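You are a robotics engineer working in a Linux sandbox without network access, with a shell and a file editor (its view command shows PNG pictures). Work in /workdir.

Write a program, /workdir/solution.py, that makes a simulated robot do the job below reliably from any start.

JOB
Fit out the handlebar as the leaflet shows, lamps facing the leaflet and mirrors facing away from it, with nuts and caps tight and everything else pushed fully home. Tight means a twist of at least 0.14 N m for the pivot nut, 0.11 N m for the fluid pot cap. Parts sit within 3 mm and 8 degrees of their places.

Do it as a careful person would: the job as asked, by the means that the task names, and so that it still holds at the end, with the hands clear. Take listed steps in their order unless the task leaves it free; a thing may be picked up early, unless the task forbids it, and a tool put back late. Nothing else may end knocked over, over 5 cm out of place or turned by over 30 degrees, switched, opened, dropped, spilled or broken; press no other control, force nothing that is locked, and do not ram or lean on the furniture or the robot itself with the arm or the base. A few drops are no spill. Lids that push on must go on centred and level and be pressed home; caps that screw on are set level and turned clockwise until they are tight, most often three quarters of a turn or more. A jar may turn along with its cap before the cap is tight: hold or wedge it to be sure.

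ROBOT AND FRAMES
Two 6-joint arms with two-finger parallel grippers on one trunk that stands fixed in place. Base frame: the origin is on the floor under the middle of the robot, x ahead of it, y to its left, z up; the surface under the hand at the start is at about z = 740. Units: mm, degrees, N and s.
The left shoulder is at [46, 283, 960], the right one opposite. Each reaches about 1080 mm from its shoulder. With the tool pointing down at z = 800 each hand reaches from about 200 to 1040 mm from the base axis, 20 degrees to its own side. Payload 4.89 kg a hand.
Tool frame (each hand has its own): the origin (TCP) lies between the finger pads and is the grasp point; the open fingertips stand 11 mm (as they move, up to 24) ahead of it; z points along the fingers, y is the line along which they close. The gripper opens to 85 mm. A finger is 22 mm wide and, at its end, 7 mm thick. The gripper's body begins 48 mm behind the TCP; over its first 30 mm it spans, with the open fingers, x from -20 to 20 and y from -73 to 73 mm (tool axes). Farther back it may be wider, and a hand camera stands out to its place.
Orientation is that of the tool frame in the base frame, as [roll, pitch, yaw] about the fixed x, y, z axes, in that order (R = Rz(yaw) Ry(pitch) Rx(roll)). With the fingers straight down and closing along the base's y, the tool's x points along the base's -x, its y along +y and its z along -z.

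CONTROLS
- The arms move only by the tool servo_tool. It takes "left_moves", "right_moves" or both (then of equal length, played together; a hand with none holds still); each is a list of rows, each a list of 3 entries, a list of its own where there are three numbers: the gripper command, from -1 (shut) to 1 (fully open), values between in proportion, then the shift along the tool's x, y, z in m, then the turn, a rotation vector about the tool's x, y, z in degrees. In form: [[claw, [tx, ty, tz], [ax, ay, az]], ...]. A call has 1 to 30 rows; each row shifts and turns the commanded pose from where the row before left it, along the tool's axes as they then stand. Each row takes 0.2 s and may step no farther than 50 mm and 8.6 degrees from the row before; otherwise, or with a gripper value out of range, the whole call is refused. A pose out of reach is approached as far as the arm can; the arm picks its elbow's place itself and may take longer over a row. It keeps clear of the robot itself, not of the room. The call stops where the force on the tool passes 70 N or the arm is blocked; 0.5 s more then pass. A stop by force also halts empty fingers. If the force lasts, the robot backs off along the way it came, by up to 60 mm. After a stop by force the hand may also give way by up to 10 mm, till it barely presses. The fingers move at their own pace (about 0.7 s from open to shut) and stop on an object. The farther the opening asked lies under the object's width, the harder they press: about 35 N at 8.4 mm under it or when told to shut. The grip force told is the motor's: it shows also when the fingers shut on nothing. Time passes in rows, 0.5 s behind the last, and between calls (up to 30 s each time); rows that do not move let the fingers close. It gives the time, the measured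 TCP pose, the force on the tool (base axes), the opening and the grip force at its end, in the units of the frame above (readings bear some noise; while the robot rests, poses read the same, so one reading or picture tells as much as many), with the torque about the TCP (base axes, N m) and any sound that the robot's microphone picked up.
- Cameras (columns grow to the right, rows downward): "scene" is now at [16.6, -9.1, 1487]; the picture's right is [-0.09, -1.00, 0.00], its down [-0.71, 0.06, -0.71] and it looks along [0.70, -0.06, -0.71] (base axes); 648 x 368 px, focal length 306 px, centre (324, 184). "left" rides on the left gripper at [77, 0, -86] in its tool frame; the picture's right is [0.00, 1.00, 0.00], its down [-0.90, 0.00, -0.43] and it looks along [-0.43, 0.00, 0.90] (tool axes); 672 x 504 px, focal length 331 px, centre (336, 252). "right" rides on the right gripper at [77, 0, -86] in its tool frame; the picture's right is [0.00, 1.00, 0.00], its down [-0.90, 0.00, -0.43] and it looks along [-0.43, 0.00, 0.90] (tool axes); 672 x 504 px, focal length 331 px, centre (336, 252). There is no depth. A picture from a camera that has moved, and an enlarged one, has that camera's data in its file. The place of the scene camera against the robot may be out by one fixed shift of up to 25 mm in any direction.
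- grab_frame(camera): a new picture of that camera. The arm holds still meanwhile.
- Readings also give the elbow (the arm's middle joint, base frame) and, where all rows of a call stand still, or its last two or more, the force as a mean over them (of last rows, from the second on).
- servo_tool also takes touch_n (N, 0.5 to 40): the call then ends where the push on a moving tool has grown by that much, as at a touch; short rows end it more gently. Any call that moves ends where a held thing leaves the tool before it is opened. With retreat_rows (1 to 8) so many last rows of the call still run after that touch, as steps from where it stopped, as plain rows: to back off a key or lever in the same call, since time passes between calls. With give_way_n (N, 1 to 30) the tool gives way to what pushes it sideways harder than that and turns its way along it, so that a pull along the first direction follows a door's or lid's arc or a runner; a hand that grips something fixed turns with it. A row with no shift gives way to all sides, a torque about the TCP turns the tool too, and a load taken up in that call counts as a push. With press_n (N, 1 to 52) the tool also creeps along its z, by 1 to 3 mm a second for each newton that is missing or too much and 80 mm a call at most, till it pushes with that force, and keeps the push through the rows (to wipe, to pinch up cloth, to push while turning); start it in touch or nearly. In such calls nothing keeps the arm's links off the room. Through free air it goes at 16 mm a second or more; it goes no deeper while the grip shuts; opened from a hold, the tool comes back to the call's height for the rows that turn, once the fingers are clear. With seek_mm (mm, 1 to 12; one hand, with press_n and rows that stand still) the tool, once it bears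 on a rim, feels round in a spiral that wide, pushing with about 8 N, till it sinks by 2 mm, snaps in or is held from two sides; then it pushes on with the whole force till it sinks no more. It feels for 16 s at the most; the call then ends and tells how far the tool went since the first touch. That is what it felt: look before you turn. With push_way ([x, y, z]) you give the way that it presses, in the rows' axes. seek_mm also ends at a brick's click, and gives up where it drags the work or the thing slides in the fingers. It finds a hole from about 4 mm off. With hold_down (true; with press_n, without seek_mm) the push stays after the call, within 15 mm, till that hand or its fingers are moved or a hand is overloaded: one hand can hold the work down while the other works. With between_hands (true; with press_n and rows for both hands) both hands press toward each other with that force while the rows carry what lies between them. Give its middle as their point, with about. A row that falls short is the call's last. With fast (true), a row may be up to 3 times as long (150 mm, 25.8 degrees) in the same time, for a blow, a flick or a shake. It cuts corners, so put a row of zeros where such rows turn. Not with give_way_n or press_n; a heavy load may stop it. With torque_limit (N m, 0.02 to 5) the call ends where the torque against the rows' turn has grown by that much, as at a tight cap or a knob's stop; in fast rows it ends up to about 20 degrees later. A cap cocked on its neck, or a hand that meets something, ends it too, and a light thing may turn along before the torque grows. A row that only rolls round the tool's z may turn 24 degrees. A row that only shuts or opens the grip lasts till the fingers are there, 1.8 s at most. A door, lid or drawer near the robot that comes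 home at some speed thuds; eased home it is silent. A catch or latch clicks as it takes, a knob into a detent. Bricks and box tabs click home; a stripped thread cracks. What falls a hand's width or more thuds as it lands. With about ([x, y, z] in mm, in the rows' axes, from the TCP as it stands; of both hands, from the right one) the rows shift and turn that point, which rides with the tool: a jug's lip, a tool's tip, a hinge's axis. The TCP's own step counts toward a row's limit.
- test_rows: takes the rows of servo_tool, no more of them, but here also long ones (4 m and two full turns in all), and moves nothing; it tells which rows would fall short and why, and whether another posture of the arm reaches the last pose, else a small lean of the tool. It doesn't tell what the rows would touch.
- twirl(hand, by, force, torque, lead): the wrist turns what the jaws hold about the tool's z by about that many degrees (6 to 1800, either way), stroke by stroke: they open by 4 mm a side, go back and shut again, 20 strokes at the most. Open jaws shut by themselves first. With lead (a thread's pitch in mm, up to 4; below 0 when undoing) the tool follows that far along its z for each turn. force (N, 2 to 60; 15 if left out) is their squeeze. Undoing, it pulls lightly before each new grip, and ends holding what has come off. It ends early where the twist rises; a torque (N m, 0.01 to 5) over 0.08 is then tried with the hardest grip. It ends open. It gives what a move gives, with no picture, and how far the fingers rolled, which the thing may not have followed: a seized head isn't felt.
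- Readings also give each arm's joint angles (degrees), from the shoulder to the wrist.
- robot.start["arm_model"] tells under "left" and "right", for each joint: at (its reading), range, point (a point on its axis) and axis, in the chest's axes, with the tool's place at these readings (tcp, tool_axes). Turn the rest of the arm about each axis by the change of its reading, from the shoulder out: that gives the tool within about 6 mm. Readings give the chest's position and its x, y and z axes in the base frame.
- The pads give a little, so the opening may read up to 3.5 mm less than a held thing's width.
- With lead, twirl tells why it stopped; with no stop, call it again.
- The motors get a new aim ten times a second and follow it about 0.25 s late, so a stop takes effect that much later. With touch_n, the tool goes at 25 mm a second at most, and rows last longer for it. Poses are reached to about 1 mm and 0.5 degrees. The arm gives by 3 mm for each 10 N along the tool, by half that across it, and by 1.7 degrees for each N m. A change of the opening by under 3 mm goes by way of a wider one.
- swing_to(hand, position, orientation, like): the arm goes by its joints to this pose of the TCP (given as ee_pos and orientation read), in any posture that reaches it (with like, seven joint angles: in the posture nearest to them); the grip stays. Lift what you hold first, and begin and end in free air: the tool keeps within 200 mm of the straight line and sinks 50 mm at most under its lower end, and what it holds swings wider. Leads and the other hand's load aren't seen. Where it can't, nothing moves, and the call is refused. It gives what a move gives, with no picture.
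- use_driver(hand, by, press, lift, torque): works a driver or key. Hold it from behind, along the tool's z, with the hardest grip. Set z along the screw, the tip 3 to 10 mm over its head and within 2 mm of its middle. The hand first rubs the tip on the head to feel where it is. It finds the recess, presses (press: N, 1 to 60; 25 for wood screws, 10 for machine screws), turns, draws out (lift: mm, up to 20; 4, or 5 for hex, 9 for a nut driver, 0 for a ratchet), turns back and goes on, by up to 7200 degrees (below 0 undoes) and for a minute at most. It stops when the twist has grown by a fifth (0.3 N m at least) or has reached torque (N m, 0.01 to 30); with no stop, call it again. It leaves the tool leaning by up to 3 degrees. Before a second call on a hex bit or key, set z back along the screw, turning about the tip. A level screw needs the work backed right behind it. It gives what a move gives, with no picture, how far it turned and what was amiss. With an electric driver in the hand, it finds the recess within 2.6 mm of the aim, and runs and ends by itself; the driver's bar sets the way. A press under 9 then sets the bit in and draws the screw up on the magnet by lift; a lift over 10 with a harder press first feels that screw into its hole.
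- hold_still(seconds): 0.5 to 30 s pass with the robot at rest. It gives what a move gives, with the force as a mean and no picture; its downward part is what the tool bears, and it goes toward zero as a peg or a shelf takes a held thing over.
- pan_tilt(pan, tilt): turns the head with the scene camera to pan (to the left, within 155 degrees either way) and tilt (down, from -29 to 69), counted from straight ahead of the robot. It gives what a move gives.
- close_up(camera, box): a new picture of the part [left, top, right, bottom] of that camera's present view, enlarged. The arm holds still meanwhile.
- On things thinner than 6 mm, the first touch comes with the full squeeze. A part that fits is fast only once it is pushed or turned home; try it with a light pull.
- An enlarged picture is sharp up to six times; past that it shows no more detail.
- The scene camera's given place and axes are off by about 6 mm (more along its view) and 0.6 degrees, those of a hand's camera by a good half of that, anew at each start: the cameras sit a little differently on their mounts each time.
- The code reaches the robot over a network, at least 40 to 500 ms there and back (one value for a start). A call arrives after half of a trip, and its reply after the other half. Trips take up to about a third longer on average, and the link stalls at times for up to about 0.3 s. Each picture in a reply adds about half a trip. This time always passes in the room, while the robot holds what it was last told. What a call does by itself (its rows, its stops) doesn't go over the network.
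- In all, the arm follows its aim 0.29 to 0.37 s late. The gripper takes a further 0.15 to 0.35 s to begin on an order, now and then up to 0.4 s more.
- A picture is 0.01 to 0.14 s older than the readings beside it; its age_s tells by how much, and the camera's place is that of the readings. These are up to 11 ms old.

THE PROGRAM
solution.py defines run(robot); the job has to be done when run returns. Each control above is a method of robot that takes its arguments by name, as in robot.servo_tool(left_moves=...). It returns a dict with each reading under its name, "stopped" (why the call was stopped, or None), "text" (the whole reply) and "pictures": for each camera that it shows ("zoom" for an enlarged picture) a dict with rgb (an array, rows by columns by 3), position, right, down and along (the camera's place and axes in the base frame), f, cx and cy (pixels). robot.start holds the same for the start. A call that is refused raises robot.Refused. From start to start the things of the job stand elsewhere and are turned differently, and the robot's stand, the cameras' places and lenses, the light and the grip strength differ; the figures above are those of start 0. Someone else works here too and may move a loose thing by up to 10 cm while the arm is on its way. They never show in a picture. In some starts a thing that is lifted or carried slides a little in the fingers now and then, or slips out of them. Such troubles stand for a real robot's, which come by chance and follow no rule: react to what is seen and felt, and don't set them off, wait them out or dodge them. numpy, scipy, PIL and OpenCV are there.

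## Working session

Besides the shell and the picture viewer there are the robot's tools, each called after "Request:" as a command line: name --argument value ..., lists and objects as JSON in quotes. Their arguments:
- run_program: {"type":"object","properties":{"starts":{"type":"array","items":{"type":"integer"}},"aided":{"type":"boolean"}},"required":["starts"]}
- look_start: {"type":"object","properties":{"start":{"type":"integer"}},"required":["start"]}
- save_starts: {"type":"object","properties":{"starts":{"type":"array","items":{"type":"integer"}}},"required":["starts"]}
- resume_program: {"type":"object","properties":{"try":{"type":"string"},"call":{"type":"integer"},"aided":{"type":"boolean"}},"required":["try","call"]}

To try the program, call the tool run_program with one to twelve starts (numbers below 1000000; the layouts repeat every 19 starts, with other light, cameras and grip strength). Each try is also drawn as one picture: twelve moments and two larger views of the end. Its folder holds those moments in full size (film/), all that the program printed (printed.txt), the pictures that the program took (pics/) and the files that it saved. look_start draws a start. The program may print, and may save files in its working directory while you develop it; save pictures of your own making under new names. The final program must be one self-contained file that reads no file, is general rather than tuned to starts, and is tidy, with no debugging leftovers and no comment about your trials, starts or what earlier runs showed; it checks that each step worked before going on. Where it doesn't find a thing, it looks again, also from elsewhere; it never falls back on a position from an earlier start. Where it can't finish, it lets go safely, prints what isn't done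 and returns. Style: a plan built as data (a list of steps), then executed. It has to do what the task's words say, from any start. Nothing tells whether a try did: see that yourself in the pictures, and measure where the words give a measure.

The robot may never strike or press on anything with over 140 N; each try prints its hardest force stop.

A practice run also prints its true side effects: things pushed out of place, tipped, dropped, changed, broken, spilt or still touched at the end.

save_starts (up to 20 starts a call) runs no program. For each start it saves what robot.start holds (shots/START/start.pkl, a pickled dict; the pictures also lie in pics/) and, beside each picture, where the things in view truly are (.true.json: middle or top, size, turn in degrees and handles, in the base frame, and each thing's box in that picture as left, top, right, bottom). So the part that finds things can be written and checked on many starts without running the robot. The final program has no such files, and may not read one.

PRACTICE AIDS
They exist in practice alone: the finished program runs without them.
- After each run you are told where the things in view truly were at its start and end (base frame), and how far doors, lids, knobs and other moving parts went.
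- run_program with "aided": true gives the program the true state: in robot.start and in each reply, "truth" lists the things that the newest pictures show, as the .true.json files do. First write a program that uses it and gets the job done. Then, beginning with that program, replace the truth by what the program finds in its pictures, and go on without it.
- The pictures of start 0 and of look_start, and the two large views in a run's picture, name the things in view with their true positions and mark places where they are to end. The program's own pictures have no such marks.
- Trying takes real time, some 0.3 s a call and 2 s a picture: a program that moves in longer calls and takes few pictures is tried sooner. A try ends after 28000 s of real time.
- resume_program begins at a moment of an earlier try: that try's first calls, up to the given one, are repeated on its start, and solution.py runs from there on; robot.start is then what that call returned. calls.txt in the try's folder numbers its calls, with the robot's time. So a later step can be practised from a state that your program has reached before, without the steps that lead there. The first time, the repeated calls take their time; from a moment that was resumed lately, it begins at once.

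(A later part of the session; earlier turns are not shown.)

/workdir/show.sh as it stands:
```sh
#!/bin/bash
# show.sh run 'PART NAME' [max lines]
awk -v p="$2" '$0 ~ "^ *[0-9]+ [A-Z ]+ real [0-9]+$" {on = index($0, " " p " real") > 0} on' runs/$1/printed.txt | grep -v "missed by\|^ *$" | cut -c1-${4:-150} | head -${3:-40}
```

Request:
run_program --starts '[100,105,106,107,108,109,110,111]' --aided true

```text
start 100: the program ran to its end; ended at 1405 s after 379 calls; force stops 0; side effects: none; picture: runs/026_start100/film.png
truly, at the start (base frame, mm): ribbed grip middle [579.0, 258.0, 764.0], turned 180.0 degrees; brake lever middle [660.0, 148.0, 755.0], turned 90.0 degrees; ribbed grip middle [579.0, -338.0, 764.0], turned 0.0 degrees; brake lever middle [653.0, -228.0, 755.0], turned -97.0 degrees; bar-end weight middle [580.0, 376.0, 764.0], turned -180.0 degrees; yellow-button switch pod middle [556.0, 114.0, 764.0], turned 150.0 degrees; bar-end weight middle [580.0, -456.0, 764.0], turned 0.0 degrees; red-button switch pod middle [562.0, -208.0, 766.0], turned 7.0 degrees; handlebar mirror middle [846.0, 340.0, 836.0], turned -90.0 degrees; pivot nut middle [650.0, 13.0, 750.0], turned -57.0 degrees; fluid pot cap middle [545.0, 12.0, 747.0], turned -67.0 degrees; indicator lamp middle [659.0, 388.0, 770.0], turned -90.0 degrees; handlebar mirror middle [846.0, -420.0, 836.0], turned -90.0 degrees; pivot nut middle [533.0, -162.0, 750.0], turned -76.0 degrees; fluid pot cap middle [644.0, -100.0, 747.0], turned -56.0 degrees; indicator lamp middle [659.0, -468.0, 770.0], turned -90.0 degrees
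truly, at the end (base frame, mm): ribbed grip middle [740.0, 200.0, 839.0], turned -180.0 degrees; brake lever middle [800.0, 161.0, 840.0], turned 92.0 degrees; ribbed grip middle [740.0, -280.0, 839.0], turned 0.0 degrees; brake lever middle [800.0, -241.0, 840.0], turned -91.0 degrees; bar-end weight middle [740.0, 264.0, 840.0], turned 180.0 degrees; yellow-button switch pod middle [738.0, 126.0, 842.0], turned 180.0 degrees; bar-end weight middle [740.0, -344.0, 840.0], turned 0.0 degrees; red-button switch pod middle [739.0, -206.0, 844.0], turned 0.0 degrees; handlebar mirror middle [741.0, 88.0, 945.0], turned -90.0 degrees; fluid pot cap middle [740.0, 40.0, 875.0], turned -62.0 degrees; indicator lamp middle [799.0, 32.0, 850.0], turned -90.0 degrees; handlebar mirror middle [741.0, -168.0, 945.0], turned -90.0 degrees; pivot nut middle [796.0, -168.0, 856.0], turned -97.0 degrees; fluid pot cap middle [740.0, -120.0, 875.0], turned -53.0 degrees; indicator lamp middle [799.0, -112.0, 850.0], turned -90.0 degrees; blue key middle [688.0, -40.0, 837.0], turned -90.0 degrees
23.9
1273    #80 measure_hold true [800.0, 33.0, 876.0] -90.0 0 minus est [0.0, 0.7, -0.6]
1276    feel [0.9, 0.3, 10.6] F [1, 0, 0] gap 23.9 S
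1278    heard snap
1278    seek [0.3, -0.1, 0.4] F [-1, 0, 0] gap 23.9 S
1280    press [0.3, -0.1, 0.4] F [-3, 1, 17] gap 23.9 
1282    unload [0.3, -0.1, 0.4] F [0, 0, 0] gap 23.9 
1286    missed by [0.1, -1.7, -4.3] [-0.0, 1.0, -1.0]
1286    home? match 0.81 short 0.3
1286 HEADLAMP real 1710
1291    sighted left [-81.6, 338.3, -94.0] [0.0, 0.0, 0.3] grasp cost 0.0 lean 0 w 39 tilt 0 twist 89
1299    looks 0.77 [0.6, -0.3, -0.2] [0.3, -0.5, 0.3]
1302    missed by [0.2, 3.7, 0.5] [-0.0, -1.0, -0.0]
1302    picked gap 38.9
1309    missed by [-0.5, -4.0, 0.1] [-0.0, -0.0, -1.0]
1313    heard snap
1313    feel [0.2, 0.4, 0.1] F [1, 0, 0] gap 38.9 S
1315    press [0.1, 0.4, -0.0] F [3, -1, 16] gap 38.9 
1317    unload [0.1, 0.4, 0.1] F [4, -1, 3] gap 38.9 
1321    missed by [-0.8, 1.0, -4.1] [1.0, -1.0, -1.0]
1321    home? match 0.73 short -0.7
1321 LEFT MIRROR real 1757
1328    #86 sight true [846.0, 340.0, 836.0] -90.0 0 minus est [-0.2, -0.2, 0.3]
1328    sighted left [105.4, 380.1, -94.0] [0.0, 0.0, 0.4] grasp cost 0.0 lean 0 w 18 tilt 40 twist 0
1336    #87 note_looks true [846.0, 340.0, 836.0] -90.0 0 minus est [-0.8, -0.5, 0.2]
1336    looks 0.61 [-0.4, 0.0, 0.7] [0.1, -1.3, -0.1]
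1339    picked gap 17.9
1344    #88 measure_hold true [741.0, 88.0, 974.0] -90.0 0 minus est [-0.7, 0.0, 0.7]
1347    heard snap
1347    feel [0.5, 0.0, -0.4] F [0, 1, -4] gap 17.9 S
1349    press [0.7, 0.0, -0.5] F [-3, 4, 16] gap 17.9 
1352    unload [0.8, 0.1, -0.5] F [2, 0, 1] gap 17.9 
1356    missed by [-0.1, -0.1, -4.3] [-1.0, -0.0, -0.0]
1356    home? match 0.92 short 0.4
1356 RIGHT MIRROR real 1800
1369    #90 sight true [846.0, -420.0, 836.0] -90.0 0 minus est [-0.2, 0.1, 0.4]
1369    sighted right [106.2, -379.6, -94.0] [0.0, 0.0, -1.3] grasp cost 0.0 lean 0 w 18 tilt 40 twist 1
1376    #91 note_looks true [846.0, -420.0, 836.0] -91.0 0 minus est [-1.2, 0.1, 0.5]
1376    looks 0.53 [-0.3, 0.3, 0.7] [0.0, -0.7, 0.2]
1379    picked gap 17.9
1385    #92 measure_hold true [741.0, -169.0, 974.0] -90.0 0 minus est [-0.6, -0.1, 1.0]
1387    feel [0.4, -0.7, 12.4] F [0, 1, 0] gap 17.9 S
1390    heard snap
1390    seek [-0.0, -0.1, -0.1] F [0, 0, -1] gap 17.9 S
1392    press [0.3, -0.1, -0.2] F [0, -1, 17] gap 17.9 
1394    unload [0.1, -0.1, -0.2] F [0, 3, 0] gap 17.9 
1398    home? match 0.90 short 0.6
The handlebar is fitted out.

start 105: the program ran to its end; ended at 1520 s after 371 calls; force stops 0; side effects: none; picture: runs/026_start105/film.png
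truly, at the start (base frame, mm): ribbed grip middle [579.0, 258.0, 764.0], turned 180.0 degrees; brake lever middle [660.0, 148.0, 755.0], turned 90.0 degrees; ribbed grip middle [579.0, -338.0, 764.0], turned 0.0 degrees; brake lever middle [630.0, -237.0, 748.0], turned -90.0 degrees; bar-end weight middle [580.0, 376.0, 764.0], turned -180.0 degrees; yellow-button switch pod middle [542.0, 116.0, 764.0], turned 178.0 degrees; bar-end weight middle [580.0, -456.0, 764.0], turned 0.0 degrees; red-button switch pod middle [564.0, -201.0, 766.0], turned -7.0 degrees; handlebar mirror middle [846.0, 340.0, 836.0], turned -90.0 degrees; pivot nut middle [604.0, 59.0, 750.0], turned -109.0 degrees; fluid pot cap middle [638.0, -17.0, 747.0], turned -83.0 degrees; indicator lamp middle [659.0, 388.0, 770.0], turned -90.0 degrees; handlebar mirror middle [846.0, -420.0, 836.0], turned -90.0 degrees; pivot nut middle [645.0, -102.0, 750.0], turned -86.0 degrees; fluid pot cap middle [549.0, -114.0, 747.0], turned -76.0 degrees; indicator lamp middle [659.0, -468.0, 770.0], turned -90.0 degrees
truly, at the end (base frame, mm): ribbed grip middle [740.0, 202.0, 839.0], turned -180.0 degrees; brake lever middle [799.0, 161.0, 840.0], turned 92.0 degrees; ribbed grip middle [740.0, -280.0, 839.0], turned 0.0 degrees; brake lever middle [801.0, -241.0, 840.0], turned -91.0 degrees; bar-end weight middle [740.0, 264.0, 840.0], turned -180.0 degrees; yellow-button switch pod middle [738.0, 126.0, 842.0], turned -180.0 degrees; bar-end weight middle [740.0, -344.0, 840.0], turned 0.0 degrees; red-button switch pod middle [739.0, -206.0, 844.0], turned 0.0 degrees; handlebar mirror middle [846.0, 340.0, 836.0], turned -90.0 degrees; pivot nut middle [796.0, 88.0, 856.0], turned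 -132.0 degrees; fluid pot cap middle [638.0, -17.0, 747.0], turned -83.0 degrees; indicator lamp middle [659.0, 388.0, 770.0], turned -90.0 degrees; handlebar mirror middle [838.0, -405.0, 771.0], turned -84.0 degrees; pivot nut middle [796.0, -168.0, 856.0], turned -104.0 degrees; fluid pot cap middle [740.0, -120.0, 875.0], turned -74.0 degrees; indicator lamp middle [659.0, -468.0, 770.0], turned -90.0 degrees
ost 0.0 lean 0 w 31.1 tilt 0 twist 0
left cap: the hand met something on the way to it
1275 RIGHT CAP real 1739
1285    #87 sight true [549.0, -114.0, 747.0] -76.0 0 minus est [-0.5, -0.1, -0.9]
1285    sighted right [-190.4, -73.6, -100.0] [0.0, 0.0, 2.2] grasp cost 0.0 lean 0 w 31.1 tilt 0 twist -92
right cap: it is not between the fingers
1298    SEARCH right cap
1319    inspected #94 [-189.0, -155.0, -93.0] -> [-189.6, -154.7, -100.4] [0.0, 0.0, 2.4] down [-0.0, -0.0, -1.0] cpu 7
1334    #95 sight true [550.0, -195.0, 747.0] -77.0 0 minus est [-0.3, -0.2, -0.5]
1334    sighted right [-189.7, -154.4, -100.4] [0.0, 0.0, 3.2] grasp cost 0.0 lean 0 w 31.1 tilt 0 twist -93
1342    #96 note_looks true [550.0, -195.0, 747.0] -77.0 0 minus est [-0.2, -0.5, -0.5]
1342    looks 0.79 [0.1, 0.4, 0.5] [0.3, -0.1, 0.1]
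1346    picked gap 30.3
1351    #97 measure_hold true [739.0, -120.0, 897.0] -80.0 0 minus est [-0.4, -0.6, 0.0]
1353    feel [0.1, 0.4, 4.3] F [-1, 1, 0] gap 30.3 S
1359    seek [0.2, 0.5, 3.8] F [2, 1, -1] gap 30.3 S
1405       rolled 720.0
1424       rolled 230.0
1424    twirl 950 False [-0.1, -80.2, 55.0] [168.9, 61.4, 0.5] 45.0
1451       rolled 126.0
1451    STOP the twist at the wrist rose to the torque asked for [-0.1, -79.8, 54.3] [-64.4, -168.1, 0.0] 46.0
1451    twirl 900 True [-0.1, -79.8, 54.3] [-64.4, -168.1, 0.0] 46.0
1454    home? match 0.68 short 0.6
1454 LEFT CAP real 1971
1466    #99 sight true [638.0, -17.0, 747.0] -83.0 0 minus est [-0.0, -0.3, -0.3]
1466    sighted left [-102.1, 23.2, -100.0] [0.0, 0.0, 59.9] grasp cost 0.0 lean 0 w 31.1 tilt 0 twist 30
left cap: the hand met something on the way to it
1479    #100 sight true [638.0, -17.0, 747.0] -83.0 0 minus est [0.1, -0.3, -0.3]
1479    sighted left [-102.1, 23.4, -100.0] [0.0, 0.0, 89.6] grasp cost 0.0 lean 0 w 31.1 tilt 0 twist 0
left cap: the hand met something on the way to it
1492    #101 sight true [638.0, -17.0, 747.0] -83.0 0 minus est [0.1, -0.5, -0.3]
1492    sighted left [-101.9, 23.1, -100.0] [0.0, 0.0, 59.8] grasp cost 0.0 lean 0 w 31.1 tilt 0 twist 30
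left cap: the hand met something on the way to it
1505    #102 sight true [638.0, -17.0, 747.0] -83.0 0 minus est [-0.1, -0.2, -0.3]
1505    sighted left [-102.0, 23.1, -100.0] [0.0, 0.0, 89.7] grasp cost 0.0 lean 0 w 31.1 tilt 0 twist 0
left cap: the hand met something on the way to it
Stopped: a part would not go on
Not done: display, headlamp, left cap, left indicator, left mirror, right indicator, right mirror

start 106: the program ran to its end; ended at 1318 s after 375 calls; force stops 0; side effects: none; picture: runs/026_start106/film.png
truly, at the start (base frame, mm): ribbed grip middle [579.0, 258.0, 764.0], turned 180.0 degrees; brake lever middle [661.0, 150.0, 755.0], turned 90.0 degrees; ribbed grip middle [579.0, -338.0, 764.0], turned 0.0 degrees; brake lever middle [651.0, -229.0, 755.0], turned -94.0 degrees; bar-end weight middle [580.0, 376.0, 764.0], turned -180.0 degrees; yellow-button switch pod middle [581.0, 112.0, 764.0], turned 170.0 degrees; bar-end weight middle [580.0, -456.0, 764.0], turned 0.0 degrees; red-button switch pod middle [550.0, -221.0, 766.0], turned -6.0 degrees; handlebar mirror middle [846.0, 340.0, 836.0], turned -90.0 degrees; pivot nut middle [638.0, -6.0, 750.0], turned -76.0 degrees; fluid pot cap middle [587.0, 12.0, 747.0], turned -81.0 degrees; indicator lamp middle [659.0, 388.0, 770.0], turned -90.0 degrees; handlebar mirror middle [846.0, -420.0, 836.0], turned -90.0 degrees; pivot nut middle [631.0, -71.0, 750.0], turned -99.0 degrees; fluid pot cap middle [534.0, -58.0, 747.0], turned -94.0 degrees; indicator lamp middle [659.0, -468.0, 770.0], turned -90.0 degrees
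truly, at the end (base frame, mm): ribbed grip middle [740.0, 200.0, 839.0], turned 180.0 degrees; brake lever middle [799.0, 161.0, 840.0], turned 92.0 degrees; ribbed grip middle [740.0, -280.0, 839.0], turned 0.0 degrees; brake lever middle [800.0, -241.0, 840.0], turned -91.0 degrees; bar-end weight middle [740.0, 264.0, 840.0], turned 180.0 degrees; yellow-button switch pod middle [738.0, 126.0, 842.0], turned -180.0 degrees; bar-end weight middle [740.0, -344.0, 840.0], turned 0.0 degrees; red-button switch pod middle [738.0, -206.0, 844.0], turned 0.0 degrees; handlebar mirror middle [741.0, 88.0, 945.0], turned -90.0 degrees; fluid pot cap middle [740.0, 40.0, 875.0], turned -79.0 degrees; indicator lamp middle [799.0, 32.0, 850.0], turned -90.0 degrees; handlebar mirror middle [741.0, -168.0, 945.0], turned -90.0 degrees; pivot nut middle [796.0, -168.0, 856.0], turned -123.0 degrees; fluid pot cap middle [740.0, -120.0, 875.0], turned -89.0 degrees; indicator lamp middle [799.0, -112.0, 850.0], turned -90.0 degrees; blue key middle [688.0, -40.0, 837.0], turned -90.0 degrees
0
1194    #79 note_looks true [659.0, 388.0, 770.0] -90.0 0 minus est [-0.3, -0.3, -0.5]
1194    looks 0.87 [-0.3, -0.6, -1.0] [0.5, -0.4, -0.4]
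1197    picked gap 23.9
1203    #80 measure_hold true [798.0, 32.0, 878.0] -90.0 0 minus est [-0.6, 0.2, -0.6]
1206    heard snap
1206    feel [0.4, 0.2, 0.2] F [0, 0, 0] gap 23.9 S
1207    press [0.4, 0.2, 0.2] F [-4, 1, 19] gap 23.9 
1209    unload [0.4, 0.2, 0.2] F [1, 0, 1] gap 23.9 
1213    missed by [0.8, 0.3, -3.2] [-0.0, 0.0, 0.0]
1213    home? match 0.73 short 0.4
1213 HEADLAMP real 1635
1217    sighted left [-81.2, 338.3, -94.0] [0.0, 0.0, 0.3] grasp cost 0.0 lean 0 w 39 tilt 0 twist 89
1224    looks 0.79 [0.5, -0.1, -0.1] [0.2, -0.6, 0.1]
1227    picked gap 39.3
1236    heard snap
1236    feel [0.4, 0.1, -0.0] F [0, 1, -2] gap 39.0 S
1237    press [0.4, 0.1, -0.0] F [-4, 2, 17] gap 39.0 
1239    unload [0.4, 0.1, -0.0] F [-1, 1, 3] gap 39.0 
1243    missed by [-0.4, -0.4, -3.5] [1.0, 0.0, 0.0]
1243    home? match 0.70 short -0.6
1243 LEFT MIRROR real 1672
1249    #86 sight true [846.0, 340.0, 836.0] -90.0 0 minus est [-0.3, -0.3, -0.1]
1249    sighted left [105.1, 379.7, -94.0] [0.0, 0.0, 0.0] grasp cost 0.0 lean 0 w 18 tilt 40 twist 0
1256    #87 note_looks true [846.0, 340.0, 836.0] -90.0 0 minus est [0.1, -0.3, -0.2]
1256    looks 0.53 [-0.1, -0.1, 0.3] [0.2, -0.5, -0.1]
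1258    picked gap 17.9
1263    #88 measure_hold true [741.0, 88.0, 973.0] -90.0 0 minus est [0.4, -0.0, -0.6]
1266    heard snap
1266    feel [-0.3, 0.1, 0.1] F [-1, 1, -4] gap 17.9 S
1267    press [-0.0, 0.1, 0.0] F [-2, 2, 17] gap 17.9 
1269    unload [-0.1, 0.2, 0.1] F [-6, 1, 2] gap 17.9 
1273    missed by [0.8, -0.3, -4.2] [0.0, -0.0, 0.0]
1273    home? match 0.90 short 0.4
1273 RIGHT MIRROR real 1712
1285    #90 sight true [846.0, -420.0, 836.0] -90.0 0 minus est [-0.3, -0.0, 0.7]
1285    sighted right [105.5, -379.8, -94.0] [0.0, 0.0, -0.7] grasp cost 0.0 lean 0 w 18 tilt 40 twist 0
1292    #91 note_looks true [846.0, -419.0, 836.0] -90.0 0 minus est [-1.3, 0.0, 0.8]
1292    looks 0.47 [-0.2, 0.3, 0.4] [0.3, -0.4, 0.0]
1295    picked gap 17.9
1300    #92 measure_hold true [741.0, -167.0, 974.0] -89.0 0 minus est [-1.2, -0.0, 0.8]
1302    feel [0.2, 0.1, 12.2] F [0, -1, 0] gap 17.9 S
1305    heard snap
1305    seek [0.2, -0.2, 0.3] F [-1, 0, 3] gap 17.9 S
1307    press [0.4, -0.2, 0.2] F [0, -1, 17] gap 17.9 
1308    unload [0.4, -0.3, 0.3] F [-4, 0, 2] gap 17.9 
1312    home? match 0.89 short 0.4
The handlebar is fitted out.

start 107: the program ran to its end; ended at 1191 s after 295 calls; force stops 0; side effects: none; picture: runs/026_start107/film.png
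truly, at the start (base frame, mm): ribbed grip middle [579.0, 258.0, 764.0], turned 180.0 degrees; brake lever middle [659.0, 146.0, 755.0], turned 89.0 degrees; ribbed grip middle [579.0, -338.0, 764.0], turned 0.0 degrees; brake lever middle [648.0, -226.0, 755.0], turned -97.0 degrees; bar-end weight middle [580.0, 376.0, 764.0], turned -180.0 degrees; yellow-button switch pod middle [556.0, 141.0, 764.0], turned 167.0 degrees; bar-end weight middle [580.0, -456.0, 764.0], turned 0.0 degrees; red-button switch pod middle [571.0, -196.0, 766.0], turned 0.0 degrees; handlebar mirror middle [846.0, 340.0, 836.0], turned -90.0 degrees; pivot nut middle [715.0, 91.0, 750.0], turned -103.0 degrees; fluid pot cap middle [584.0, 34.0, 747.0], turned -98.0 degrees; indicator lamp middle [659.0, 388.0, 770.0], turned -90.0 degrees; handlebar mirror middle [846.0, -420.0, 836.0], turned -90.0 degrees; pivot nut middle [537.0, -121.0, 750.0], turned -85.0 degrees; fluid pot cap middle [593.0, -106.0, 747.0], turned -78.0 degrees; indicator lamp middle [659.0, -468.0, 770.0], turned -90.0 degrees
truly, at the end (base frame, mm): ribbed grip middle [740.0, 200.0, 839.0], turned -180.0 degrees; brake lever middle [777.0, 238.0, 746.0], turned 109.0 degrees; ribbed grip middle [740.0, -281.0, 839.0], turned 0.0 degrees; brake lever middle [802.0, -240.0, 835.0], turned -90.0 degrees; bar-end weight middle [740.0, 264.0, 840.0], turned -180.0 degrees; yellow-button switch pod middle [738.0, 126.0, 842.0], turned -180.0 degrees; bar-end weight middle [740.0, -344.0, 840.0], turned 0.0 degrees; red-button switch pod middle [738.0, -206.0, 844.0], turned 0.0 degrees; handlebar mirror middle [846.0, 340.0, 836.0], turned -90.0 degrees; pivot nut middle [715.0, 91.0, 750.0], turned -103.0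 degrees; fluid pot cap middle [584.0, 34.0, 747.0], turned -98.0 degrees; indicator lamp middle [659.0, 388.0, 770.0], turned -90.0 degrees; handlebar mirror middle [846.0, -420.0, 836.0], turned -90.0 degrees; pivot nut middle [537.0, -121.0, 750.0], turned -85.0 degrees; fluid pot cap middle [593.0, -106.0, 747.0], turned -78.0 degrees; indicator lamp middle [659.0, -468.0, 770.0], turned -90.0 degrees
own [0.0, -0.0, 1.0] cpu 26
left lever: the fingers cannot get at it
 551    SEARCH left lever
 631    missed by [-3.3, -1.6, -0.5] [0.0, 0.0, 1.0]
 631    inspected #65 [40.0, 268.0, -84.0] -> [66.4, 210.8, -88.7] [-30.7, 177.4, 0.0] down [0.0, -0.0, 1.0] cpu 24
left lever: the fingers cannot get at it
 631    SEARCH left lever
 664    missed by [3.7, 3.2, 2.0] [0.0, -1.0, 0.0]
 698    missed by [-1.8, -3.1, -2.4] [-0.0, -1.0, 0.0]
 708    inspected #72 [40.0, 269.0, -84.0] -> [66.7, 210.5, -88.6] [-30.7, 177.4, 0.0] down [0.0, -0.0, 1.0] cpu 25
left lever: the fingers cannot get at it
 708    SEARCH left lever
 787    inspected #79 [40.0, 269.0, -84.0] -> [66.4, 210.8, -88.3] [-30.8, 177.3, 0.0] down [0.0, -0.0, 1.0] cpu 25
left lever: the fingers cannot get at it
 787 RIGHT LEVER real 1240
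 830    #80 sight true [648.0, -226.0, 755.0] -97.0 0 minus est [-0.4, -0.1, -0.1]
 830    sighted right [-88.0, -112.8, -91.0] [0.0, 0.0, -5.9] grasp cost 0.0 lean 0 w 20.8 tilt 0 twist -84
 837    #81 note_looks true [649.0, -226.0, 755.0] -98.0 0 minus est [-0.6, -0.3, 0.0]
 837    looks 0.82 [0.2, -0.1, -0.0] [-1.3, 0.6, -0.7]
 841    picked gap 20.5
 845    #82 measure_hold true [799.0, -240.0, 874.0] -92.0 1 minus est [-0.5, -0.2, -0.8]
 848    feel [0.0, 0.3, 10.6] F [0, -1, -1] gap 20.5 S
 859    seek [0.2, 0.9, -2.5] F [1, -1, 1] gap 20.5 S
 861    press [0.3, 1.0, -2.6] F [-5, -2, 18] gap 20.5 
 864    unload [0.3, 0.9, -2.5] F [-4, -1, 3] gap 20.5 
 868    home? match 0.79 short -0.2
 868 LEFT LEVER real 1326
 868    SEARCH left lever
 873    missed by [0.9, -1.0, -3.8] [0.0, 0.0, -0.0]
 922    inspected #90 [40.0, 269.0, -84.0] -> [66.4, 210.6, -88.4] [-30.7, 177.4, 0.0] down [0.0, -0.0, 1.0] cpu 26
left lever: the fingers cannot get at it
 922    SEARCH left lever
1001    inspected #97 [39.0, 270.0, -84.0] -> [66.8, 210.5, -89.4] [-30.6, 177.4, 0.0] down [0.0, -0.0, 1.0] cpu 24
left lever: the fingers cannot get at it
1001    SEARCH left lever
1078    inspected #104 [40.0, 269.0, -84.0] -> [66.6, 210.7, -89.1] [-30.9, 177.3, 0.0] down [0.0, -0.0, 1.0] cpu 24
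left lever: the fingers cannot get at it
1078    SEARCH left lever
1156    inspected #111 [40.0, 269.0, -84.0] -> [66.3, 210.4, -88.6] [-30.6, 177.4, 0.0] down [0.0, -0.0, 1.0] cpu 23
left lever: the fingers cannot get at it
Stopped: a part would not go on
Not done: key, display, headlamp, left lever, left nut, left cap, left indicator, left mirror, right nut, right cap, right indicator, right mirror

start 108: the program ran to its end; ended at 4189 s after 929 calls; force stops 0; side effects: none; picture: runs/026_start108/film.png
truly, at the start (base frame, mm): ribbed grip middle [579.0, 258.0, 764.0], turned 180.0 degrees; brake lever middle [660.0, 148.0, 755.0], turned 90.0 degrees; ribbed grip middle [579.0, -338.0, 764.0], turned 0.0 degrees; brake lever middle [650.0, -236.0, 755.0], turned -90.0 degrees; bar-end weight middle [580.0, 376.0, 764.0], turned -180.0 degrees; yellow-button switch pod middle [598.0, 110.0, 764.0], turned -176.0 degrees; bar-end weight middle [580.0, -456.0, 764.0], turned 0.0 degrees; red-button switch pod middle [559.0, -223.0, 766.0], turned 5.0 degrees; handlebar mirror middle [846.0, 340.0, 836.0], turned -90.0 degrees; pivot nut middle [530.0, 74.0, 750.0], turned -99.0 degrees; fluid pot cap middle [582.0, 26.0, 747.0], turned -110.0 degrees; indicator lamp middle [659.0, 388.0, 770.0], turned -90.0 degrees; handlebar mirror middle [846.0, -420.0, 836.0], turned -90.0 degrees; pivot nut middle [591.0, -147.0, 750.0], turned -88.0 degrees; fluid pot cap middle [643.0, -57.0, 747.0], turned -59.0 degrees; indicator lamp middle [659.0, -468.0, 770.0], turned -90.0 degrees
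truly, at the end (base frame, mm): ribbed grip middle [740.0, 200.0, 839.0], turned 180.0 degrees; brake lever middle [800.0, 160.0, 835.0], turned 91.0 degrees; ribbed grip middle [740.0, -280.0, 839.0], turned 0.0 degrees; brake lever middle [760.0, -239.0, 861.0], turned -122.0 degrees; bar-end weight middle [740.0, 264.0, 840.0], turned -180.0 degrees; yellow-button switch pod middle [738.0, 126.0, 842.0], turned -180.0 degrees; bar-end weight middle [740.0, -344.0, 840.0], turned 0.0 degrees; red-button switch pod middle [738.0, -206.0, 844.0], turned 0.0 degrees; handlebar mirror middle [846.0, 340.0, 836.0], turned -90.0 degrees; pivot nut middle [530.0, 74.0, 750.0], turned -99.0 degrees; fluid pot cap middle [582.0, 26.0, 747.0], turned -110.0 degrees; indicator lamp middle [659.0, 388.0, 770.0], turned -90.0 degrees; handlebar mirror middle [846.0, -420.0, 836.0], turned -90.0 degrees; pivot nut middle [591.0, -147.0, 750.0], turned -88.0 degrees; fluid pot cap middle [643.0, -57.0, 747.0], turned -59.0 degrees; indicator lamp middle [659.0, -468.0, 770.0], turned -90.0 degrees
it is not to be seen
2879    SEARCH right lever
2910    missed by [-3.3, -0.4, 1.9] [-1.0, 0.0, -0.0]
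2952    inspected #381 [-3.0, -57.0, -81.0] -> None down  cpu 25
3023    inspected #388 [-243.0, 179.0, -81.0] -> None down  cpu 23
3051    missed by [2.9, 0.2, 1.1] [0.0, -0.0, 0.0]
3085    missed by [-3.2, 0.6, -0.8] [1.0, -0.0, 0.0]
3093    inspected #395 [-55.0, -14.0, -81.0] -> None down  cpu 31
3127    missed by [-3.5, 0.7, -0.0] [0.0, -1.0, 1.0]
3161    missed by [3.1, -1.1, 0.9] [1.0, 0.0, 1.0]
3169    inspected #402 [40.0, -215.0, -82.0] -> None down  cpu 3
3186    inspected #408 [15.0, -265.0, -90.0] -> None down  cpu 1
3234    inspected #415 [11.0, 55.0, -79.0] -> None down  cpu 27
3296    inspected #422 [17.0, -152.0, -83.0] -> None down  cpu 16
3325    inspected #428 [44.0, -104.0, -82.0] -> None down  cpu 24
3396    inspected #435 [221.0, -364.0, -94.0] -> None down  cpu 1
3409    inspected #441 [196.0, -363.0, -84.0] -> None down  cpu 1
3456    inspected #448 [-58.0, 18.0, -81.0] -> None down  cpu 24
right lever: it is not to be seen
3456    SEARCH right lever
3526    inspected #455 [4.0, -57.0, -81.0] -> None down  cpu 21
3585    missed by [1.1, 3.0, 0.4] [0.0, -0.0, 0.0]
3619    missed by [-1.0, -2.8, -0.6] [1.0, -0.0, 0.0]
3627    inspected #463 [-56.0, -2.0, -82.0] -> None down  cpu 25
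3696    inspected #470 [38.0, -214.0, -82.0] -> None down  cpu 2
3712    inspected #476 [13.0, -258.0, -79.0] -> None down  cpu 1
3759    inspected #483 [-54.0, -28.0, -83.0] -> None down  cpu 25
3818    inspected #490 [20.0, -145.0, -91.0] -> None down  cpu 15
3879    inspected #497 [219.0, -369.0, -94.0] -> None down  cpu 1
right lever: it is not to be seen
3884    SEARCH right lever
3917    missed by [2.1, -0.6, -2.4] [0.0, 1.0, -0.0]
3959    inspected #505 [0.0, -57.0, -81.0] -> [-45.0, -47.9, -90.8] [75.0, -65.2, 61.5] down [-0.99, -0.15, 0.05] cpu 22
right lever: the fingers cannot get at it
3959    SEARCH right lever
4034    inspected #512 [63.0, -258.0, -94.0] -> None down  cpu 15
4095    inspected #519 [40.0, -213.0, -82.0] -> None down  cpu 2
4111    inspected #525 [14.0, -258.0, -79.0] -> None down  cpu 1
4158    inspected #532 [11.0, -57.0, -79.0] -> [100.9, -60.6, -100.3] [-70.2, -71.7, -69.2] down [-1.0, -0.02, 0.04] cpu 19
right lever: the fingers cannot get at it
Stopped: a part would not go on
Not done: key, display, headlamp, left nut, left cap, left indicator, left mirror, right lever, right nut, right cap, right indicator, right mirror

start 109: the program ran to its end; ended at 1459 s after 378 calls; force stops 0; side effects: none; picture: runs/026_start109/film.png
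truly, at the start (base frame, mm): ribbed grip middle [579.0, 258.0, 764.0], turned 180.0 degrees; brake lever middle [660.0, 148.0, 755.0], turned 90.0 degrees; ribbed grip middle [579.0, -338.0, 764.0], turned 0.0 degrees; brake lever middle [651.0, -228.0, 755.0], turned -94.0 degrees; bar-end weight middle [580.0, 376.0, 764.0], turned -180.0 degrees; yellow-button switch pod middle [574.0, 124.0, 764.0], turned 178.0 degrees; bar-end weight middle [580.0, -456.0, 764.0], turned 0.0 degrees; red-button switch pod middle [576.0, -206.0, 766.0], turned -8.0 degrees; handlebar mirror middle [846.0, 340.0, 836.0], turned -90.0 degrees; pivot nut middle [631.0, -32.0, 750.0], turned -89.0 degrees; fluid pot cap middle [554.0, 61.0, 747.0], turned -84.0 degrees; indicator lamp middle [659.0, 388.0, 770.0], turned -90.0 degrees; handlebar mirror middle [846.0, -420.0, 836.0], turned -90.0 degrees; pivot nut middle [643.0, -93.0, 750.0], turned -107.0 degrees; fluid pot cap middle [564.0, -97.0, 747.0], turned -121.0 degrees; indicator lamp middle [659.0, -468.0, 770.0], turned -90.0 degrees
truly, at the end (base frame, mm): ribbed grip middle [740.0, 200.0, 839.0], turned -180.0 degrees; brake lever middle [799.0, 161.0, 840.0], turned 92.0 degrees; ribbed grip middle [740.0, -280.0, 839.0], turned 0.0 degrees; brake lever middle [800.0, -241.0, 840.0], turned -91.0 degrees; bar-end weight middle [740.0, 264.0, 840.0], turned 180.0 degrees; yellow-button switch pod middle [738.0, 126.0, 842.0], turned 180.0 degrees; bar-end weight middle [740.0, -344.0, 840.0], turned 0.0 degrees; red-button switch pod middle [738.0, -206.0, 844.0], turned 0.0 degrees; handlebar mirror middle [741.0, 88.0, 945.0], turned -90.0 degrees; fluid pot cap middle [740.0, 40.0, 875.0], turned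 -74.0 degrees; indicator lamp middle [799.0, 32.0, 850.0], turned -90.0 degrees; handlebar mirror middle [741.0, -168.0, 945.0], turned -90.0 degrees; pivot nut middle [796.0, -168.0, 856.0], turned -128.0 degrees; fluid pot cap middle [740.0, -120.0, 875.0], turned -121.0 degrees; indicator lamp middle [799.0, -112.0, 850.0], turned -90.0 degrees; blue key middle [688.0, -40.0, 837.0], turned -90.0 degrees
-0.4, -1.1] [0.3, 0.2, -0.1]
1319    picked gap 24.0
1325    #80 measure_hold true [800.0, 32.0, 877.0] -90.0 0 minus est [0.0, -0.4, -0.3]
1327    feel [0.9, 0.1, 10.9] F [-1, 0, 0] gap 24.0 S
1330    heard snap
1330    seek [0.0, -0.0, 0.5] F [1, 0, 0] gap 24.0 S
1332    press [0.1, -0.0, 0.4] F [-4, 2, 18] gap 24.0 
1334    unload [0.1, -0.0, 0.5] F [0, -3, 0] gap 24.0 
1338    missed by [1.5, 2.4, -2.5] [0.0, -1.0, 1.0]
1338    home? match 0.68 short -0.1
1338 HEADLAMP real 1809
1343    sighted left [-81.7, 337.7, -94.0] [0.0, 0.0, 0.2] grasp cost 0.0 lean 0 w 39 tilt 0 twist 89
1351    looks 0.77 [0.9, -0.1, -0.0] [0.2, -0.5, -0.2]
1354    picked gap 38.8
1363    feel [0.8, -0.5, 12.4] F [0, 1, 0] gap 38.8 S
1367    heard snap
1367    seek [-0.1, 0.4, 0.0] F [-1, 1, 0] gap 38.8 S
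1368    press [-0.1, 0.4, -0.1] F [-3, 2, 18] gap 38.8 
1371    unload [-0.1, 0.4, -0.1] F [-1, 0, 2] gap 38.8 
1375    missed by [0.8, -0.3, -4.1] [-0.0, -0.0, 0.0]
1375    home? match 0.69 short -0.5
1375 LEFT MIRROR real 1861
1382    missed by [0.0, 2.2, 2.6] [1.0, -1.0, 0.0]
1382    #86 sight true [846.0, 340.0, 836.0] -90.0 0 minus est [-0.7, 0.0, -0.1]
1382    sighted left [104.3, 380.3, -94.0] [0.0, 0.0, 0.7] grasp cost 0.0 lean 0 w 18 tilt 40 twist 0
1390    #87 note_looks true [846.0, 339.0, 836.0] -90.0 0 minus est [-0.2, -0.4, -0.1]
1390    looks 0.49 [-0.2, 0.1, 0.1] [-0.0, -0.5, 0.1]
1393    picked gap 18.2
1398    #88 measure_hold true [742.0, 87.0, 972.0] -90.0 0 minus est [-0.3, 0.0, -0.8]
1401    feel [0.2, -0.3, 11.5] F [-2, 1, -2] gap 18.2 S
1404    heard snap
1404    seek [-0.0, -0.0, 0.2] F [0, 0, 0] gap 18.2 S
1405    press [0.2, -0.1, 0.0] F [-3, 2, 18] gap 18.2 
1408    unload [0.2, -0.1, -0.0] F [-1, 0, 4] gap 18.2 
1412    home? match 0.91 short 0.4
1412 RIGHT MIRROR real 1915
1425    #90 sight true [846.0, -420.0, 836.0] -90.0 0 minus est [-0.4, 0.2, 0.5]
1425    sighted right [105.8, -379.6, -94.0] [0.0, 0.0, 0.1] grasp cost 0.0 lean 0 w 18 tilt 40 twist 0
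1432    #91 note_looks true [846.0, -420.0, 836.0] -90.0 0 minus est [-1.2, -0.4, 0.5]
1432    looks 0.54 [-0.5, 0.4, 0.3] [0.2, -0.9, 0.5]
1436    picked gap 18.0
1441    #92 measure_hold true [741.0, -168.0, 976.0] -90.0 0 minus est [-1.3, -0.3, 1.1]
1444    heard snap
1444    feel [0.7, -0.1, 0.0] F [0, 0, -2] gap 18.0 S
1445    press [1.1, -0.1, -0.2] F [2, -1, 17] gap 18.0 
1448    unload [1.2, -0.1, -0.1] F [2, 0, 1] gap 18.0 
1452    home? match 0.90 short 0.2
The handlebar is fitted out.

start 110: the program ran to its end; ended at 1362 s after 368 calls; force stops 0; side effects: none; picture: runs/026_start110/film.png
truly, at the start (base frame, mm): ribbed grip middle [579.0, 258.0, 764.0], turned 180.0 degrees; brake lever middle [660.0, 148.0, 755.0], turned 90.0 degrees; ribbed grip middle [579.0, -338.0, 764.0], turned 0.0 degrees; brake lever middle [651.0, -228.0, 755.0], turned -94.0 degrees; bar-end weight middle [580.0, 376.0, 764.0], turned -180.0 degrees; yellow-button switch pod middle [547.0, 117.0, 764.0], turned -171.0 degrees; bar-end weight middle [580.0, -456.0, 764.0], turned 0.0 degrees; red-button switch pod middle [564.0, -215.0, 766.0], turned 16.0 degrees; handlebar mirror middle [846.0, 340.0, 836.0], turned -90.0 degrees; pivot nut middle [607.0, 80.0, 750.0], turned -58.0 degrees; fluid pot cap middle [596.0, 29.0, 747.0], turned -94.0 degrees; indicator lamp middle [659.0, 388.0, 770.0], turned -90.0 degrees; handlebar mirror middle [846.0, -420.0, 836.0], turned -90.0 degrees; pivot nut middle [634.0, -42.0, 750.0], turned -97.0 degrees; fluid pot cap middle [542.0, -120.0, 747.0], turned -105.0 degrees; indicator lamp middle [659.0, -468.0, 770.0], turned -90.0 degrees
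truly, at the end (base frame, mm): ribbed grip middle [740.0, 200.0, 839.0], turned 180.0 degrees; brake lever middle [800.0, 161.0, 840.0], turned 92.0 degrees; ribbed grip middle [740.0, -280.0, 839.0], turned 0.0 degrees; brake lever middle [800.0, -241.0, 840.0], turned -91.0 degrees; bar-end weight middle [740.0, 264.0, 840.0], turned 180.0 degrees; yellow-button switch pod middle [738.0, 126.0, 842.0], turned -180.0 degrees; bar-end weight middle [740.0, -344.0, 840.0], turned 0.0 degrees; red-button switch pod middle [739.0, -206.0, 844.0], turned 0.0 degrees; handlebar mirror middle [741.0, 88.0, 945.0], turned -90.0 degrees; fluid pot cap middle [740.0, 40.0, 875.0], turned -89.0 degrees; indicator lamp middle [799.0, 32.0, 850.0], turned -90.0 degrees; handlebar mirror middle [741.0, -168.0, 945.0], turned -90.0 degrees; pivot nut middle [796.0, -168.0, 856.0], turned -47.0 degrees; fluid pot cap middle [740.0, -120.0, 875.0], turned -105.0 degrees; indicator lamp middle [799.0, -112.0, 850.0], turned -90.0 degrees; blue key middle [688.0, -40.0, 837.0], turned -90.0 degrees
, 0.0, 0.1] grasp cost 0.0 lean 0 w 24 tilt 0 twist 89
1232    #79 note_looks true [658.0, 388.0, 770.0] -89.0 0 minus est [-0.8, 0.1, -0.2]
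1232    looks 0.94 [-0.5, -0.3, -0.9] [0.5, 0.3, 0.1]
1235    picked gap 24.2
1241    #80 measure_hold true [799.0, 32.0, 878.0] -90.0 0 minus est [-0.1, 0.5, -0.2]
1244    heard snap
1244    feel [-0.1, -0.0, 0.3] F [1, 0, 0] gap 24.2 S
1245    press [-0.1, -0.0, 0.3] F [-4, 5, 18] gap 24.2 
1248    unload [-0.1, -0.0, 0.3] F [0, 3, 3] gap 24.2 
1251    missed by [-0.5, -0.4, -3.4] [1.0, 1.0, 0.0]
1251    home? match 0.76 short 0.2
1251 HEADLAMP real 1718
1256    sighted left [-81.5, 337.9, -94.0] [0.0, 0.0, 0.3] grasp cost 0.0 lean 0 w 39 tilt 0 twist 89
1263    looks 0.79 [0.3, 0.1, -0.2] [-0.1, -0.1, 0.4]
1266    picked gap 38.8
1276    heard snap
1276    feel [0.2, -0.4, -0.1] F [0, 1, 1] gap 38.8 S
1277    press [0.3, -0.4, -0.1] F [-4, 2, 17] gap 38.8 
1280    unload [0.3, -0.4, -0.1] F [-4, 3, 4] gap 38.8 
1285    missed by [0.7, -0.6, -3.3] [0.0, 0.0, 1.0]
1285    home? match 0.67 short -0.8
1285 LEFT MIRROR real 1760
1291    #86 sight true [846.0, 340.0, 836.0] -90.0 0 minus est [-0.6, -0.3, 0.1]
1291    sighted left [105.5, 379.9, -94.0] [0.0, 0.0, 0.8] grasp cost 0.0 lean 0 w 18 tilt 39 twist 0
1298    #87 note_looks true [846.0, 341.0, 836.0] -89.0 0 minus est [-1.3, 0.5, 0.2]
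1298    looks 0.54 [-0.5, -0.2, 0.4] [-0.3, -1.0, 0.0]
1301    picked gap 18.0
1307    #88 measure_hold true [739.0, 88.0, 975.0] -90.0 1 minus est [-1.4, 0.6, 0.3]
1310    heard snap
1310    feel [0.7, -0.2, 0.0] F [2, -1, -2] gap 18.0 S
1311    press [0.9, -0.2, -0.0] F [-1, 1, 18] gap 18.0 
1313    unload [0.8, -0.1, -0.1] F [-1, 0, 3] gap 18.0 
1317    missed by [0.2, -0.3, -3.3] [-0.0, 0.0, 0.0]
1317    home? match 0.91 short 0.2
1317 RIGHT MIRROR real 1804
1329    #90 sight true [846.0, -420.0, 836.0] -90.0 0 minus est [0.0, 0.1, 0.2]
1329    sighted right [105.7, -379.6, -94.0] [0.0, 0.0, -0.3] grasp cost 0.0 lean 0 w 18 tilt 39 twist 0
1337    #91 note_looks true [846.0, -419.0, 836.0] -90.0 0 minus est [-0.9, 0.5, 0.1]
1337    looks 0.54 [-0.5, 0.2, 0.3] [-0.3, -0.6, 0.3]
1340    picked gap 18.1
1345    #92 measure_hold true [741.0, -167.0, 974.0] -90.0 0 minus est [-0.9, 0.6, -0.7]
1348    heard snap
1348    feel [0.6, 0.1, 0.3] F [-1, 0, 2] gap 18.1 S
1350    press [0.6, 0.1, 0.2] F [-3, -1, 19] gap 18.1 
1352    unload [0.5, 0.1, 0.2] F [-1, 1, 2] gap 18.1 
1356    home? match 0.91 short 0.2
The handlebar is fitted out.

start 111: the program ran to its end; ended at 1078 s after 281 calls; force stops 0; side effects: none; picture: runs/026_start111/film.png
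truly, at the start (base frame, mm): ribbed grip middle [579.0, 258.0, 764.0], turned 180.0 degrees; brake lever middle [660.0, 148.0, 755.0], turned 90.0 degrees; ribbed grip middle [579.0, -338.0, 764.0], turned 0.0 degrees; brake lever middle [648.0, -235.0, 755.0], turned -94.0 degrees; bar-end weight middle [580.0, 376.0, 764.0], turned -180.0 degrees; yellow-button switch pod middle [579.0, 146.0, 764.0], turned 172.0 degrees; bar-end weight middle [580.0, -456.0, 764.0], turned 0.0 degrees; red-button switch pod middle [551.0, -194.0, 766.0], turned 0.0 degrees; handlebar mirror middle [846.0, 340.0, 836.0], turned -90.0 degrees; pivot nut middle [579.0, 57.0, 750.0], turned -96.0 degrees; fluid pot cap middle [610.0, 9.0, 747.0], turned -104.0 degrees; indicator lamp middle [659.0, 388.0, 770.0], turned -90.0 degrees; handlebar mirror middle [846.0, -420.0, 836.0], turned -90.0 degrees; pivot nut middle [635.0, -97.0, 750.0], turned -83.0 degrees; fluid pot cap middle [634.0, -44.0, 747.0], turned -97.0 degrees; indicator lamp middle [659.0, -468.0, 770.0], turned -90.0 degrees
truly, at the end (base frame, mm): ribbed grip middle [740.0, 201.0, 839.0], turned 180.0 degrees; brake lever middle [800.0, 161.0, 840.0], turned 91.0 degrees; ribbed grip middle [740.0, -280.0, 839.0], turned 0.0 degrees; brake lever middle [801.0, -241.0, 840.0], turned -91.0 degrees; bar-end weight middle [740.0, 264.0, 840.0], turned 180.0 degrees; yellow-button switch pod middle [738.0, 126.0, 842.0], turned 180.0 degrees; bar-end weight middle [740.0, -344.0, 840.0], turned 0.0 degrees; red-button switch pod middle [738.0, -206.0, 844.0], turned 0.0 degrees; handlebar mirror middle [846.0, 340.0, 836.0], turned -90.0 degrees; pivot nut middle [796.0, 88.0, 856.0], turned -114.0 degrees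; fluid pot cap middle [740.0, 40.0, 875.0], turned -104.0 degrees; indicator lamp middle [659.0, 388.0, 770.0], turned -90.0 degrees; handlebar mirror middle [846.0, -420.0, 836.0], turned -90.0 degrees; pivot nut middle [796.0, -168.0, 856.0], turned -111.0 degrees; fluid pot cap middle [634.0, -44.0, 747.0], turned -97.0 degrees; indicator lamp middle [659.0, -468.0, 770.0], turned -90.0 degrees
 863    lever out of line by 0.1
 863 KEY real 1242
 868    sighted left [-160.0, -0.0, -94.0] [0.0, 0.0, -0.1] grasp cost 0.0 lean 0 w 8 tilt 0 twist 90
 875    looks 0.50 [-0.0, -0.3, -0.5] [-0.1, -0.0, 0.0]
 877    picked gap 7.8
 884    heard snap
 884    feel [0.0, -0.5, 1.5] F [0, 0, -5] gap 7.8 S
 885    press [0.3, -0.3, -0.2] F [-5, 3, 16] gap 7.8 
 887    unload [0.2, -0.4, -0.2] F [-1, 0, 2] gap 7.8 
 891    home? match 1.00 short 0.1
 891 LEFT CAP real 1277
 894    #62 sight true [610.0, 9.0, 747.0] -104.0 0 minus est [-0.5, -0.4, -0.3]
 894    sighted left [-129.5, 49.0, -100.0] [0.0, 0.0, -0.3] grasp cost 0.0 lean 0 w 31.1 tilt 0 twist 90
 901    #63 note_looks true [610.0, 9.0, 747.0] -104.0 0 minus est [-0.5, -0.2, -0.3]
 901    looks 0.97 [0.1, -0.4, -0.0] [0.1, -0.0, -0.1]
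 904    picked gap 30.0
 908    #64 measure_hold true [741.0, 39.0, 896.0] -104.0 0 minus est [-0.4, -0.5, -0.6]
 910    feel [-0.2, 0.0, 4.7] F [2, 0, 1] gap 30.0 S
 916    seek [-0.1, -0.0, 4.6] F [1, 0, 1] gap 30.0 S
 971       rolled 720.0
 990       rolled 230.0
 990    twirl 950 False [-0.5, 80.0, 53.5] [168.7, 61.9, 0.0] 45.1
1016       rolled 108.0
1016    STOP the twist at the wrist rose to the torque asked for [-0.2, 80.1, 53.5] [63.7, 168.3, -0.3] 45.6
1016    twirl 900 True [-0.2, 80.1, 53.5] [63.7, 168.3, -0.3] 45.6
1018    home? match 0.78 short 0.1
1018 RIGHT CAP real 1431
1029    #66 sight true [634.0, -44.0, 747.0] -97.0 0 minus est [-0.1, -0.2, -0.2]
1029    sighted right [-105.4, -3.8, -100.0] [0.0, 0.0, -74.7] grasp cost 0.0 lean 0 w 31.1 tilt 0 twist -15
right cap: the hand met something on the way to it
1040    #67 sight true [634.0, -44.0, 747.0] -97.0 0 minus est [-0.6, -0.0, -0.2]
1040    sighted right [-105.5, -3.7, -100.0] [-0.0, -0.0, -104.8] grasp cost 0.0 lean 0 w 31.1 tilt 0 twist 14
right cap: the hand met something on the way to it
1053    #68 sight true [634.0, -44.0, 747.0] -97.0 0 minus est [-0.5, -0.1, -0.2]
1053    sighted right [-105.6, -3.7, -100.0] [0.0, 0.0, -74.8] grasp cost 0.0 lean 0 w 31.1 tilt 0 twist -15
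right cap: the hand met something on the way to it
1064    #69 sight true [634.0, -44.0, 747.0] -97.0 0 minus est [-0.4, -0.1, -0.2]
1064    sighted right [-105.6, -3.8, -100.0] [-0.0, -0.0, -104.5] grasp cost 0.0 lean 0 w 31.1 tilt 0 twist 14
right cap: the hand met something on the way to it
Stopped: a part would not go on
Not done: display, headlamp, left indicator, left mirror, right cap, right indicator, right mirror
```

```bash
cd /workdir; ./show.sh 026_start107 'LEFT LEVER' 22 160; echo; ./show.sh 026_start108 'RIGHT LEVER' 32 160; grep -h "^[a-z].*: " runs/026_start{100,106,109,110,111,105}/printed.txt | sort | uniq -c; grep "SLID\|left the tool" runs/026*/printed.txt | cut -c1-170
```

```text
 398 LEFT LEVER real 596
 403    #41 sight true [659.0, 146.0, 755.0] 89.0 180 minus est [0.9, 0.4, -0.0]
 403    sighted left [-87.1, 114.2, -91.0] [0.0, 0.0, -1.5] grasp cost 0.0 lean 0 w 20.8 tilt 0 twist 91
 411    #42 note_looks true [659.0, 146.0, 755.0] 90.0 180 minus est [0.5, -0.3, 0.2]
 411    looks 0.89 [0.1, -0.4, -0.1] [1.7, 0.5, 0.4]
 414    picked gap 20.7
 418    #43 measure_hold true [755.0, 151.0, 865.0] 129.0 174 minus est [-45.0, -9.4, -10.8]
 421    STOP stopped in row 4 (left hand): the held thing left the tool; the commanded pose is now the measured one [55.5, 127.0, 50.0] [127.3, 126.8, 0.1] 0.0
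 421    feel [-0.3, -0.7, 27.0] F [0, -1, 1] gap 0.0 S
left lever: it is not between the fingers
 428    #44 sight true [757.0, 159.0, 861.0] 121.0 179 minus est [-42.0, -1.2, -5.8]
 428    sighted left [55.7, 127.3, 21.0] [-0.2, -0.3, -0.2] grasp cost 0.0 lean 0 w 20.8 tilt 0 twist 90
 436    #45 note_looks true [759.0, 159.0, 861.0] 123.0 179 minus est [-39.1, -1.2, -5.8]
 436    looks 0.08 [0.0, 0.2, -0.2] [-0.2, -0.1, -0.3]
 436    picked gap 20.7
 438    #46 measure_hold true [759.0, 159.0, 865.0] 123.0 175 minus est [-38.9, -2.3, -12.0]
 442    feel [-0.4, -0.2, 26.8] F [-1, 0, 2] gap 20.7 S
 457    seek [-2.8, 5.9, -1.0] F [0, 2, 2] gap 20.7 S
 458    press [-2.7, 5.8, -1.1] F [-4, 2, 16] gap 20.7 
 461    unload [-2.7, 5.9, -1.0] F [-1, 1, 2] gap 20.7 
 465    home? match 0.06 short -0.4
left lever: it is not to be seen at its home

 435 RIGHT LEVER real 677
 446    #53 sight true [650.0, -236.0, 755.0] -90.0 0 minus est [-0.0, -0.1, -0.9]
 446    sighted right [-95.4, -123.3, -91.0] [0.0, 0.0, 1.2] grasp cost 0.0 lean 0 w 20.8 tilt 0 twist -91
 452    #54 note_looks true [650.0, -236.0, 755.0] -89.0 0 minus est [1.4, -0.2, -0.8]
 452    looks 0.64 [0.3, 1.7, -2.0] [3.4, -1.8, 0.9]
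 455    picked gap 20.7
 459    #55 measure_hold true [753.0, -231.0, 864.0] -130.0 5 minus est [-46.8, 9.5, -13.5]
 461    feel [-1.0, 0.5, 29.5] F [-1, 0, -1] gap 0.0 S
right lever: it is not between the fingers
 469    #56 sight true [758.0, -239.0, 861.0] -121.0 1 minus est [-41.3, 1.1, -9.3]
 469    sighted right [55.0, -127.5, 23.5] [0.1, 0.0, 0.3] grasp cost 0.0 lean 0 w 20.8 tilt 0 twist -90
right lever: it is not between the fingers
 480    SEARCH right lever
 526    inspected #63 [18.0, -234.0, -79.0] -> None down  cpu 1
 541    inspected #69 [45.0, -191.0, -94.0] -> None down  cpu 2
 590    inspected #76 [39.0, -216.0, -82.0] -> None down  cpu 3
 606    inspected #82 [14.0, -259.0, -79.0] -> None down  cpu 1
 640    inspected #89 [19.0, -146.0, -91.0] -> None down  cpu 14
 699    inspected #96 [11.0, -57.0, -79.0] -> [-44.5, -48.1, -91.6] [74.1, -65.0, 62.3] down [-0.99, -0.14, 0.04] cpu 24
right lever: the fingers cannot get at it
 699    SEARCH right lever
 775    inspected #103 [63.0, -258.0, -94.0] -> None down  cpu 18
 807    inspected #109 [35.0, -296.0, -82.0] -> None down  cpu 13
 866    inspected #116 [37.0, -217.0, -82.0] -> None down  cpu 3
 883    inspected #122 [14.0, -258.0, -79.0] -> None down  cpu 1
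 930    inspected #129 [11.0, -57.0, -79.0] -> None down  cpu 22
 999    inspected #136 [-54.0, -29.0, -83.0] -> None down  cpu 23
1054    inspected #143 [15.0, -155.0, -81.0] -> None down  cpu 13
1081    inspected #149 [45.0, -103.0, -82.0] -> None down  cpu 22
1183    inspected #157 [212.0, -380.0, -94.0] -> None down  cpu 1
1228    inspected #164 [-57.0, 0.0, -81.0] -> None down  cpu 31
right lever: it is not to be seen
      8 left cap: the hand met something on the way to it
      1 right cap: it is not between the fingers
      4 right cap: the hand met something on the way to it
      2 right switch pod: it is not between the fingers
runs/026_start105/printed.txt: 152    STOP stopped in row 9 (right hand): the held thing left the tool; the commanded pose is now the measured one [0.1, -301.6, 11.7] [12
runs/026_start107/printed.txt: 421    STOP stopped in row 4 (left hand): the held thing left the tool; the commanded pose is now the measured one [55.5, 127.0, 50.0] [127
runs/026_start108/printed.txt: 181    STOP stopped in row 9 (left hand): the held thing left the tool; the commanded pose is now the measured one [-141.5, 152.5, 0.9] [-1
runs/026_start108/printed.txt:left switch pod: stopped in row 9 (left hand): the held thing left the tool; the commanded pose is now the measured one
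```

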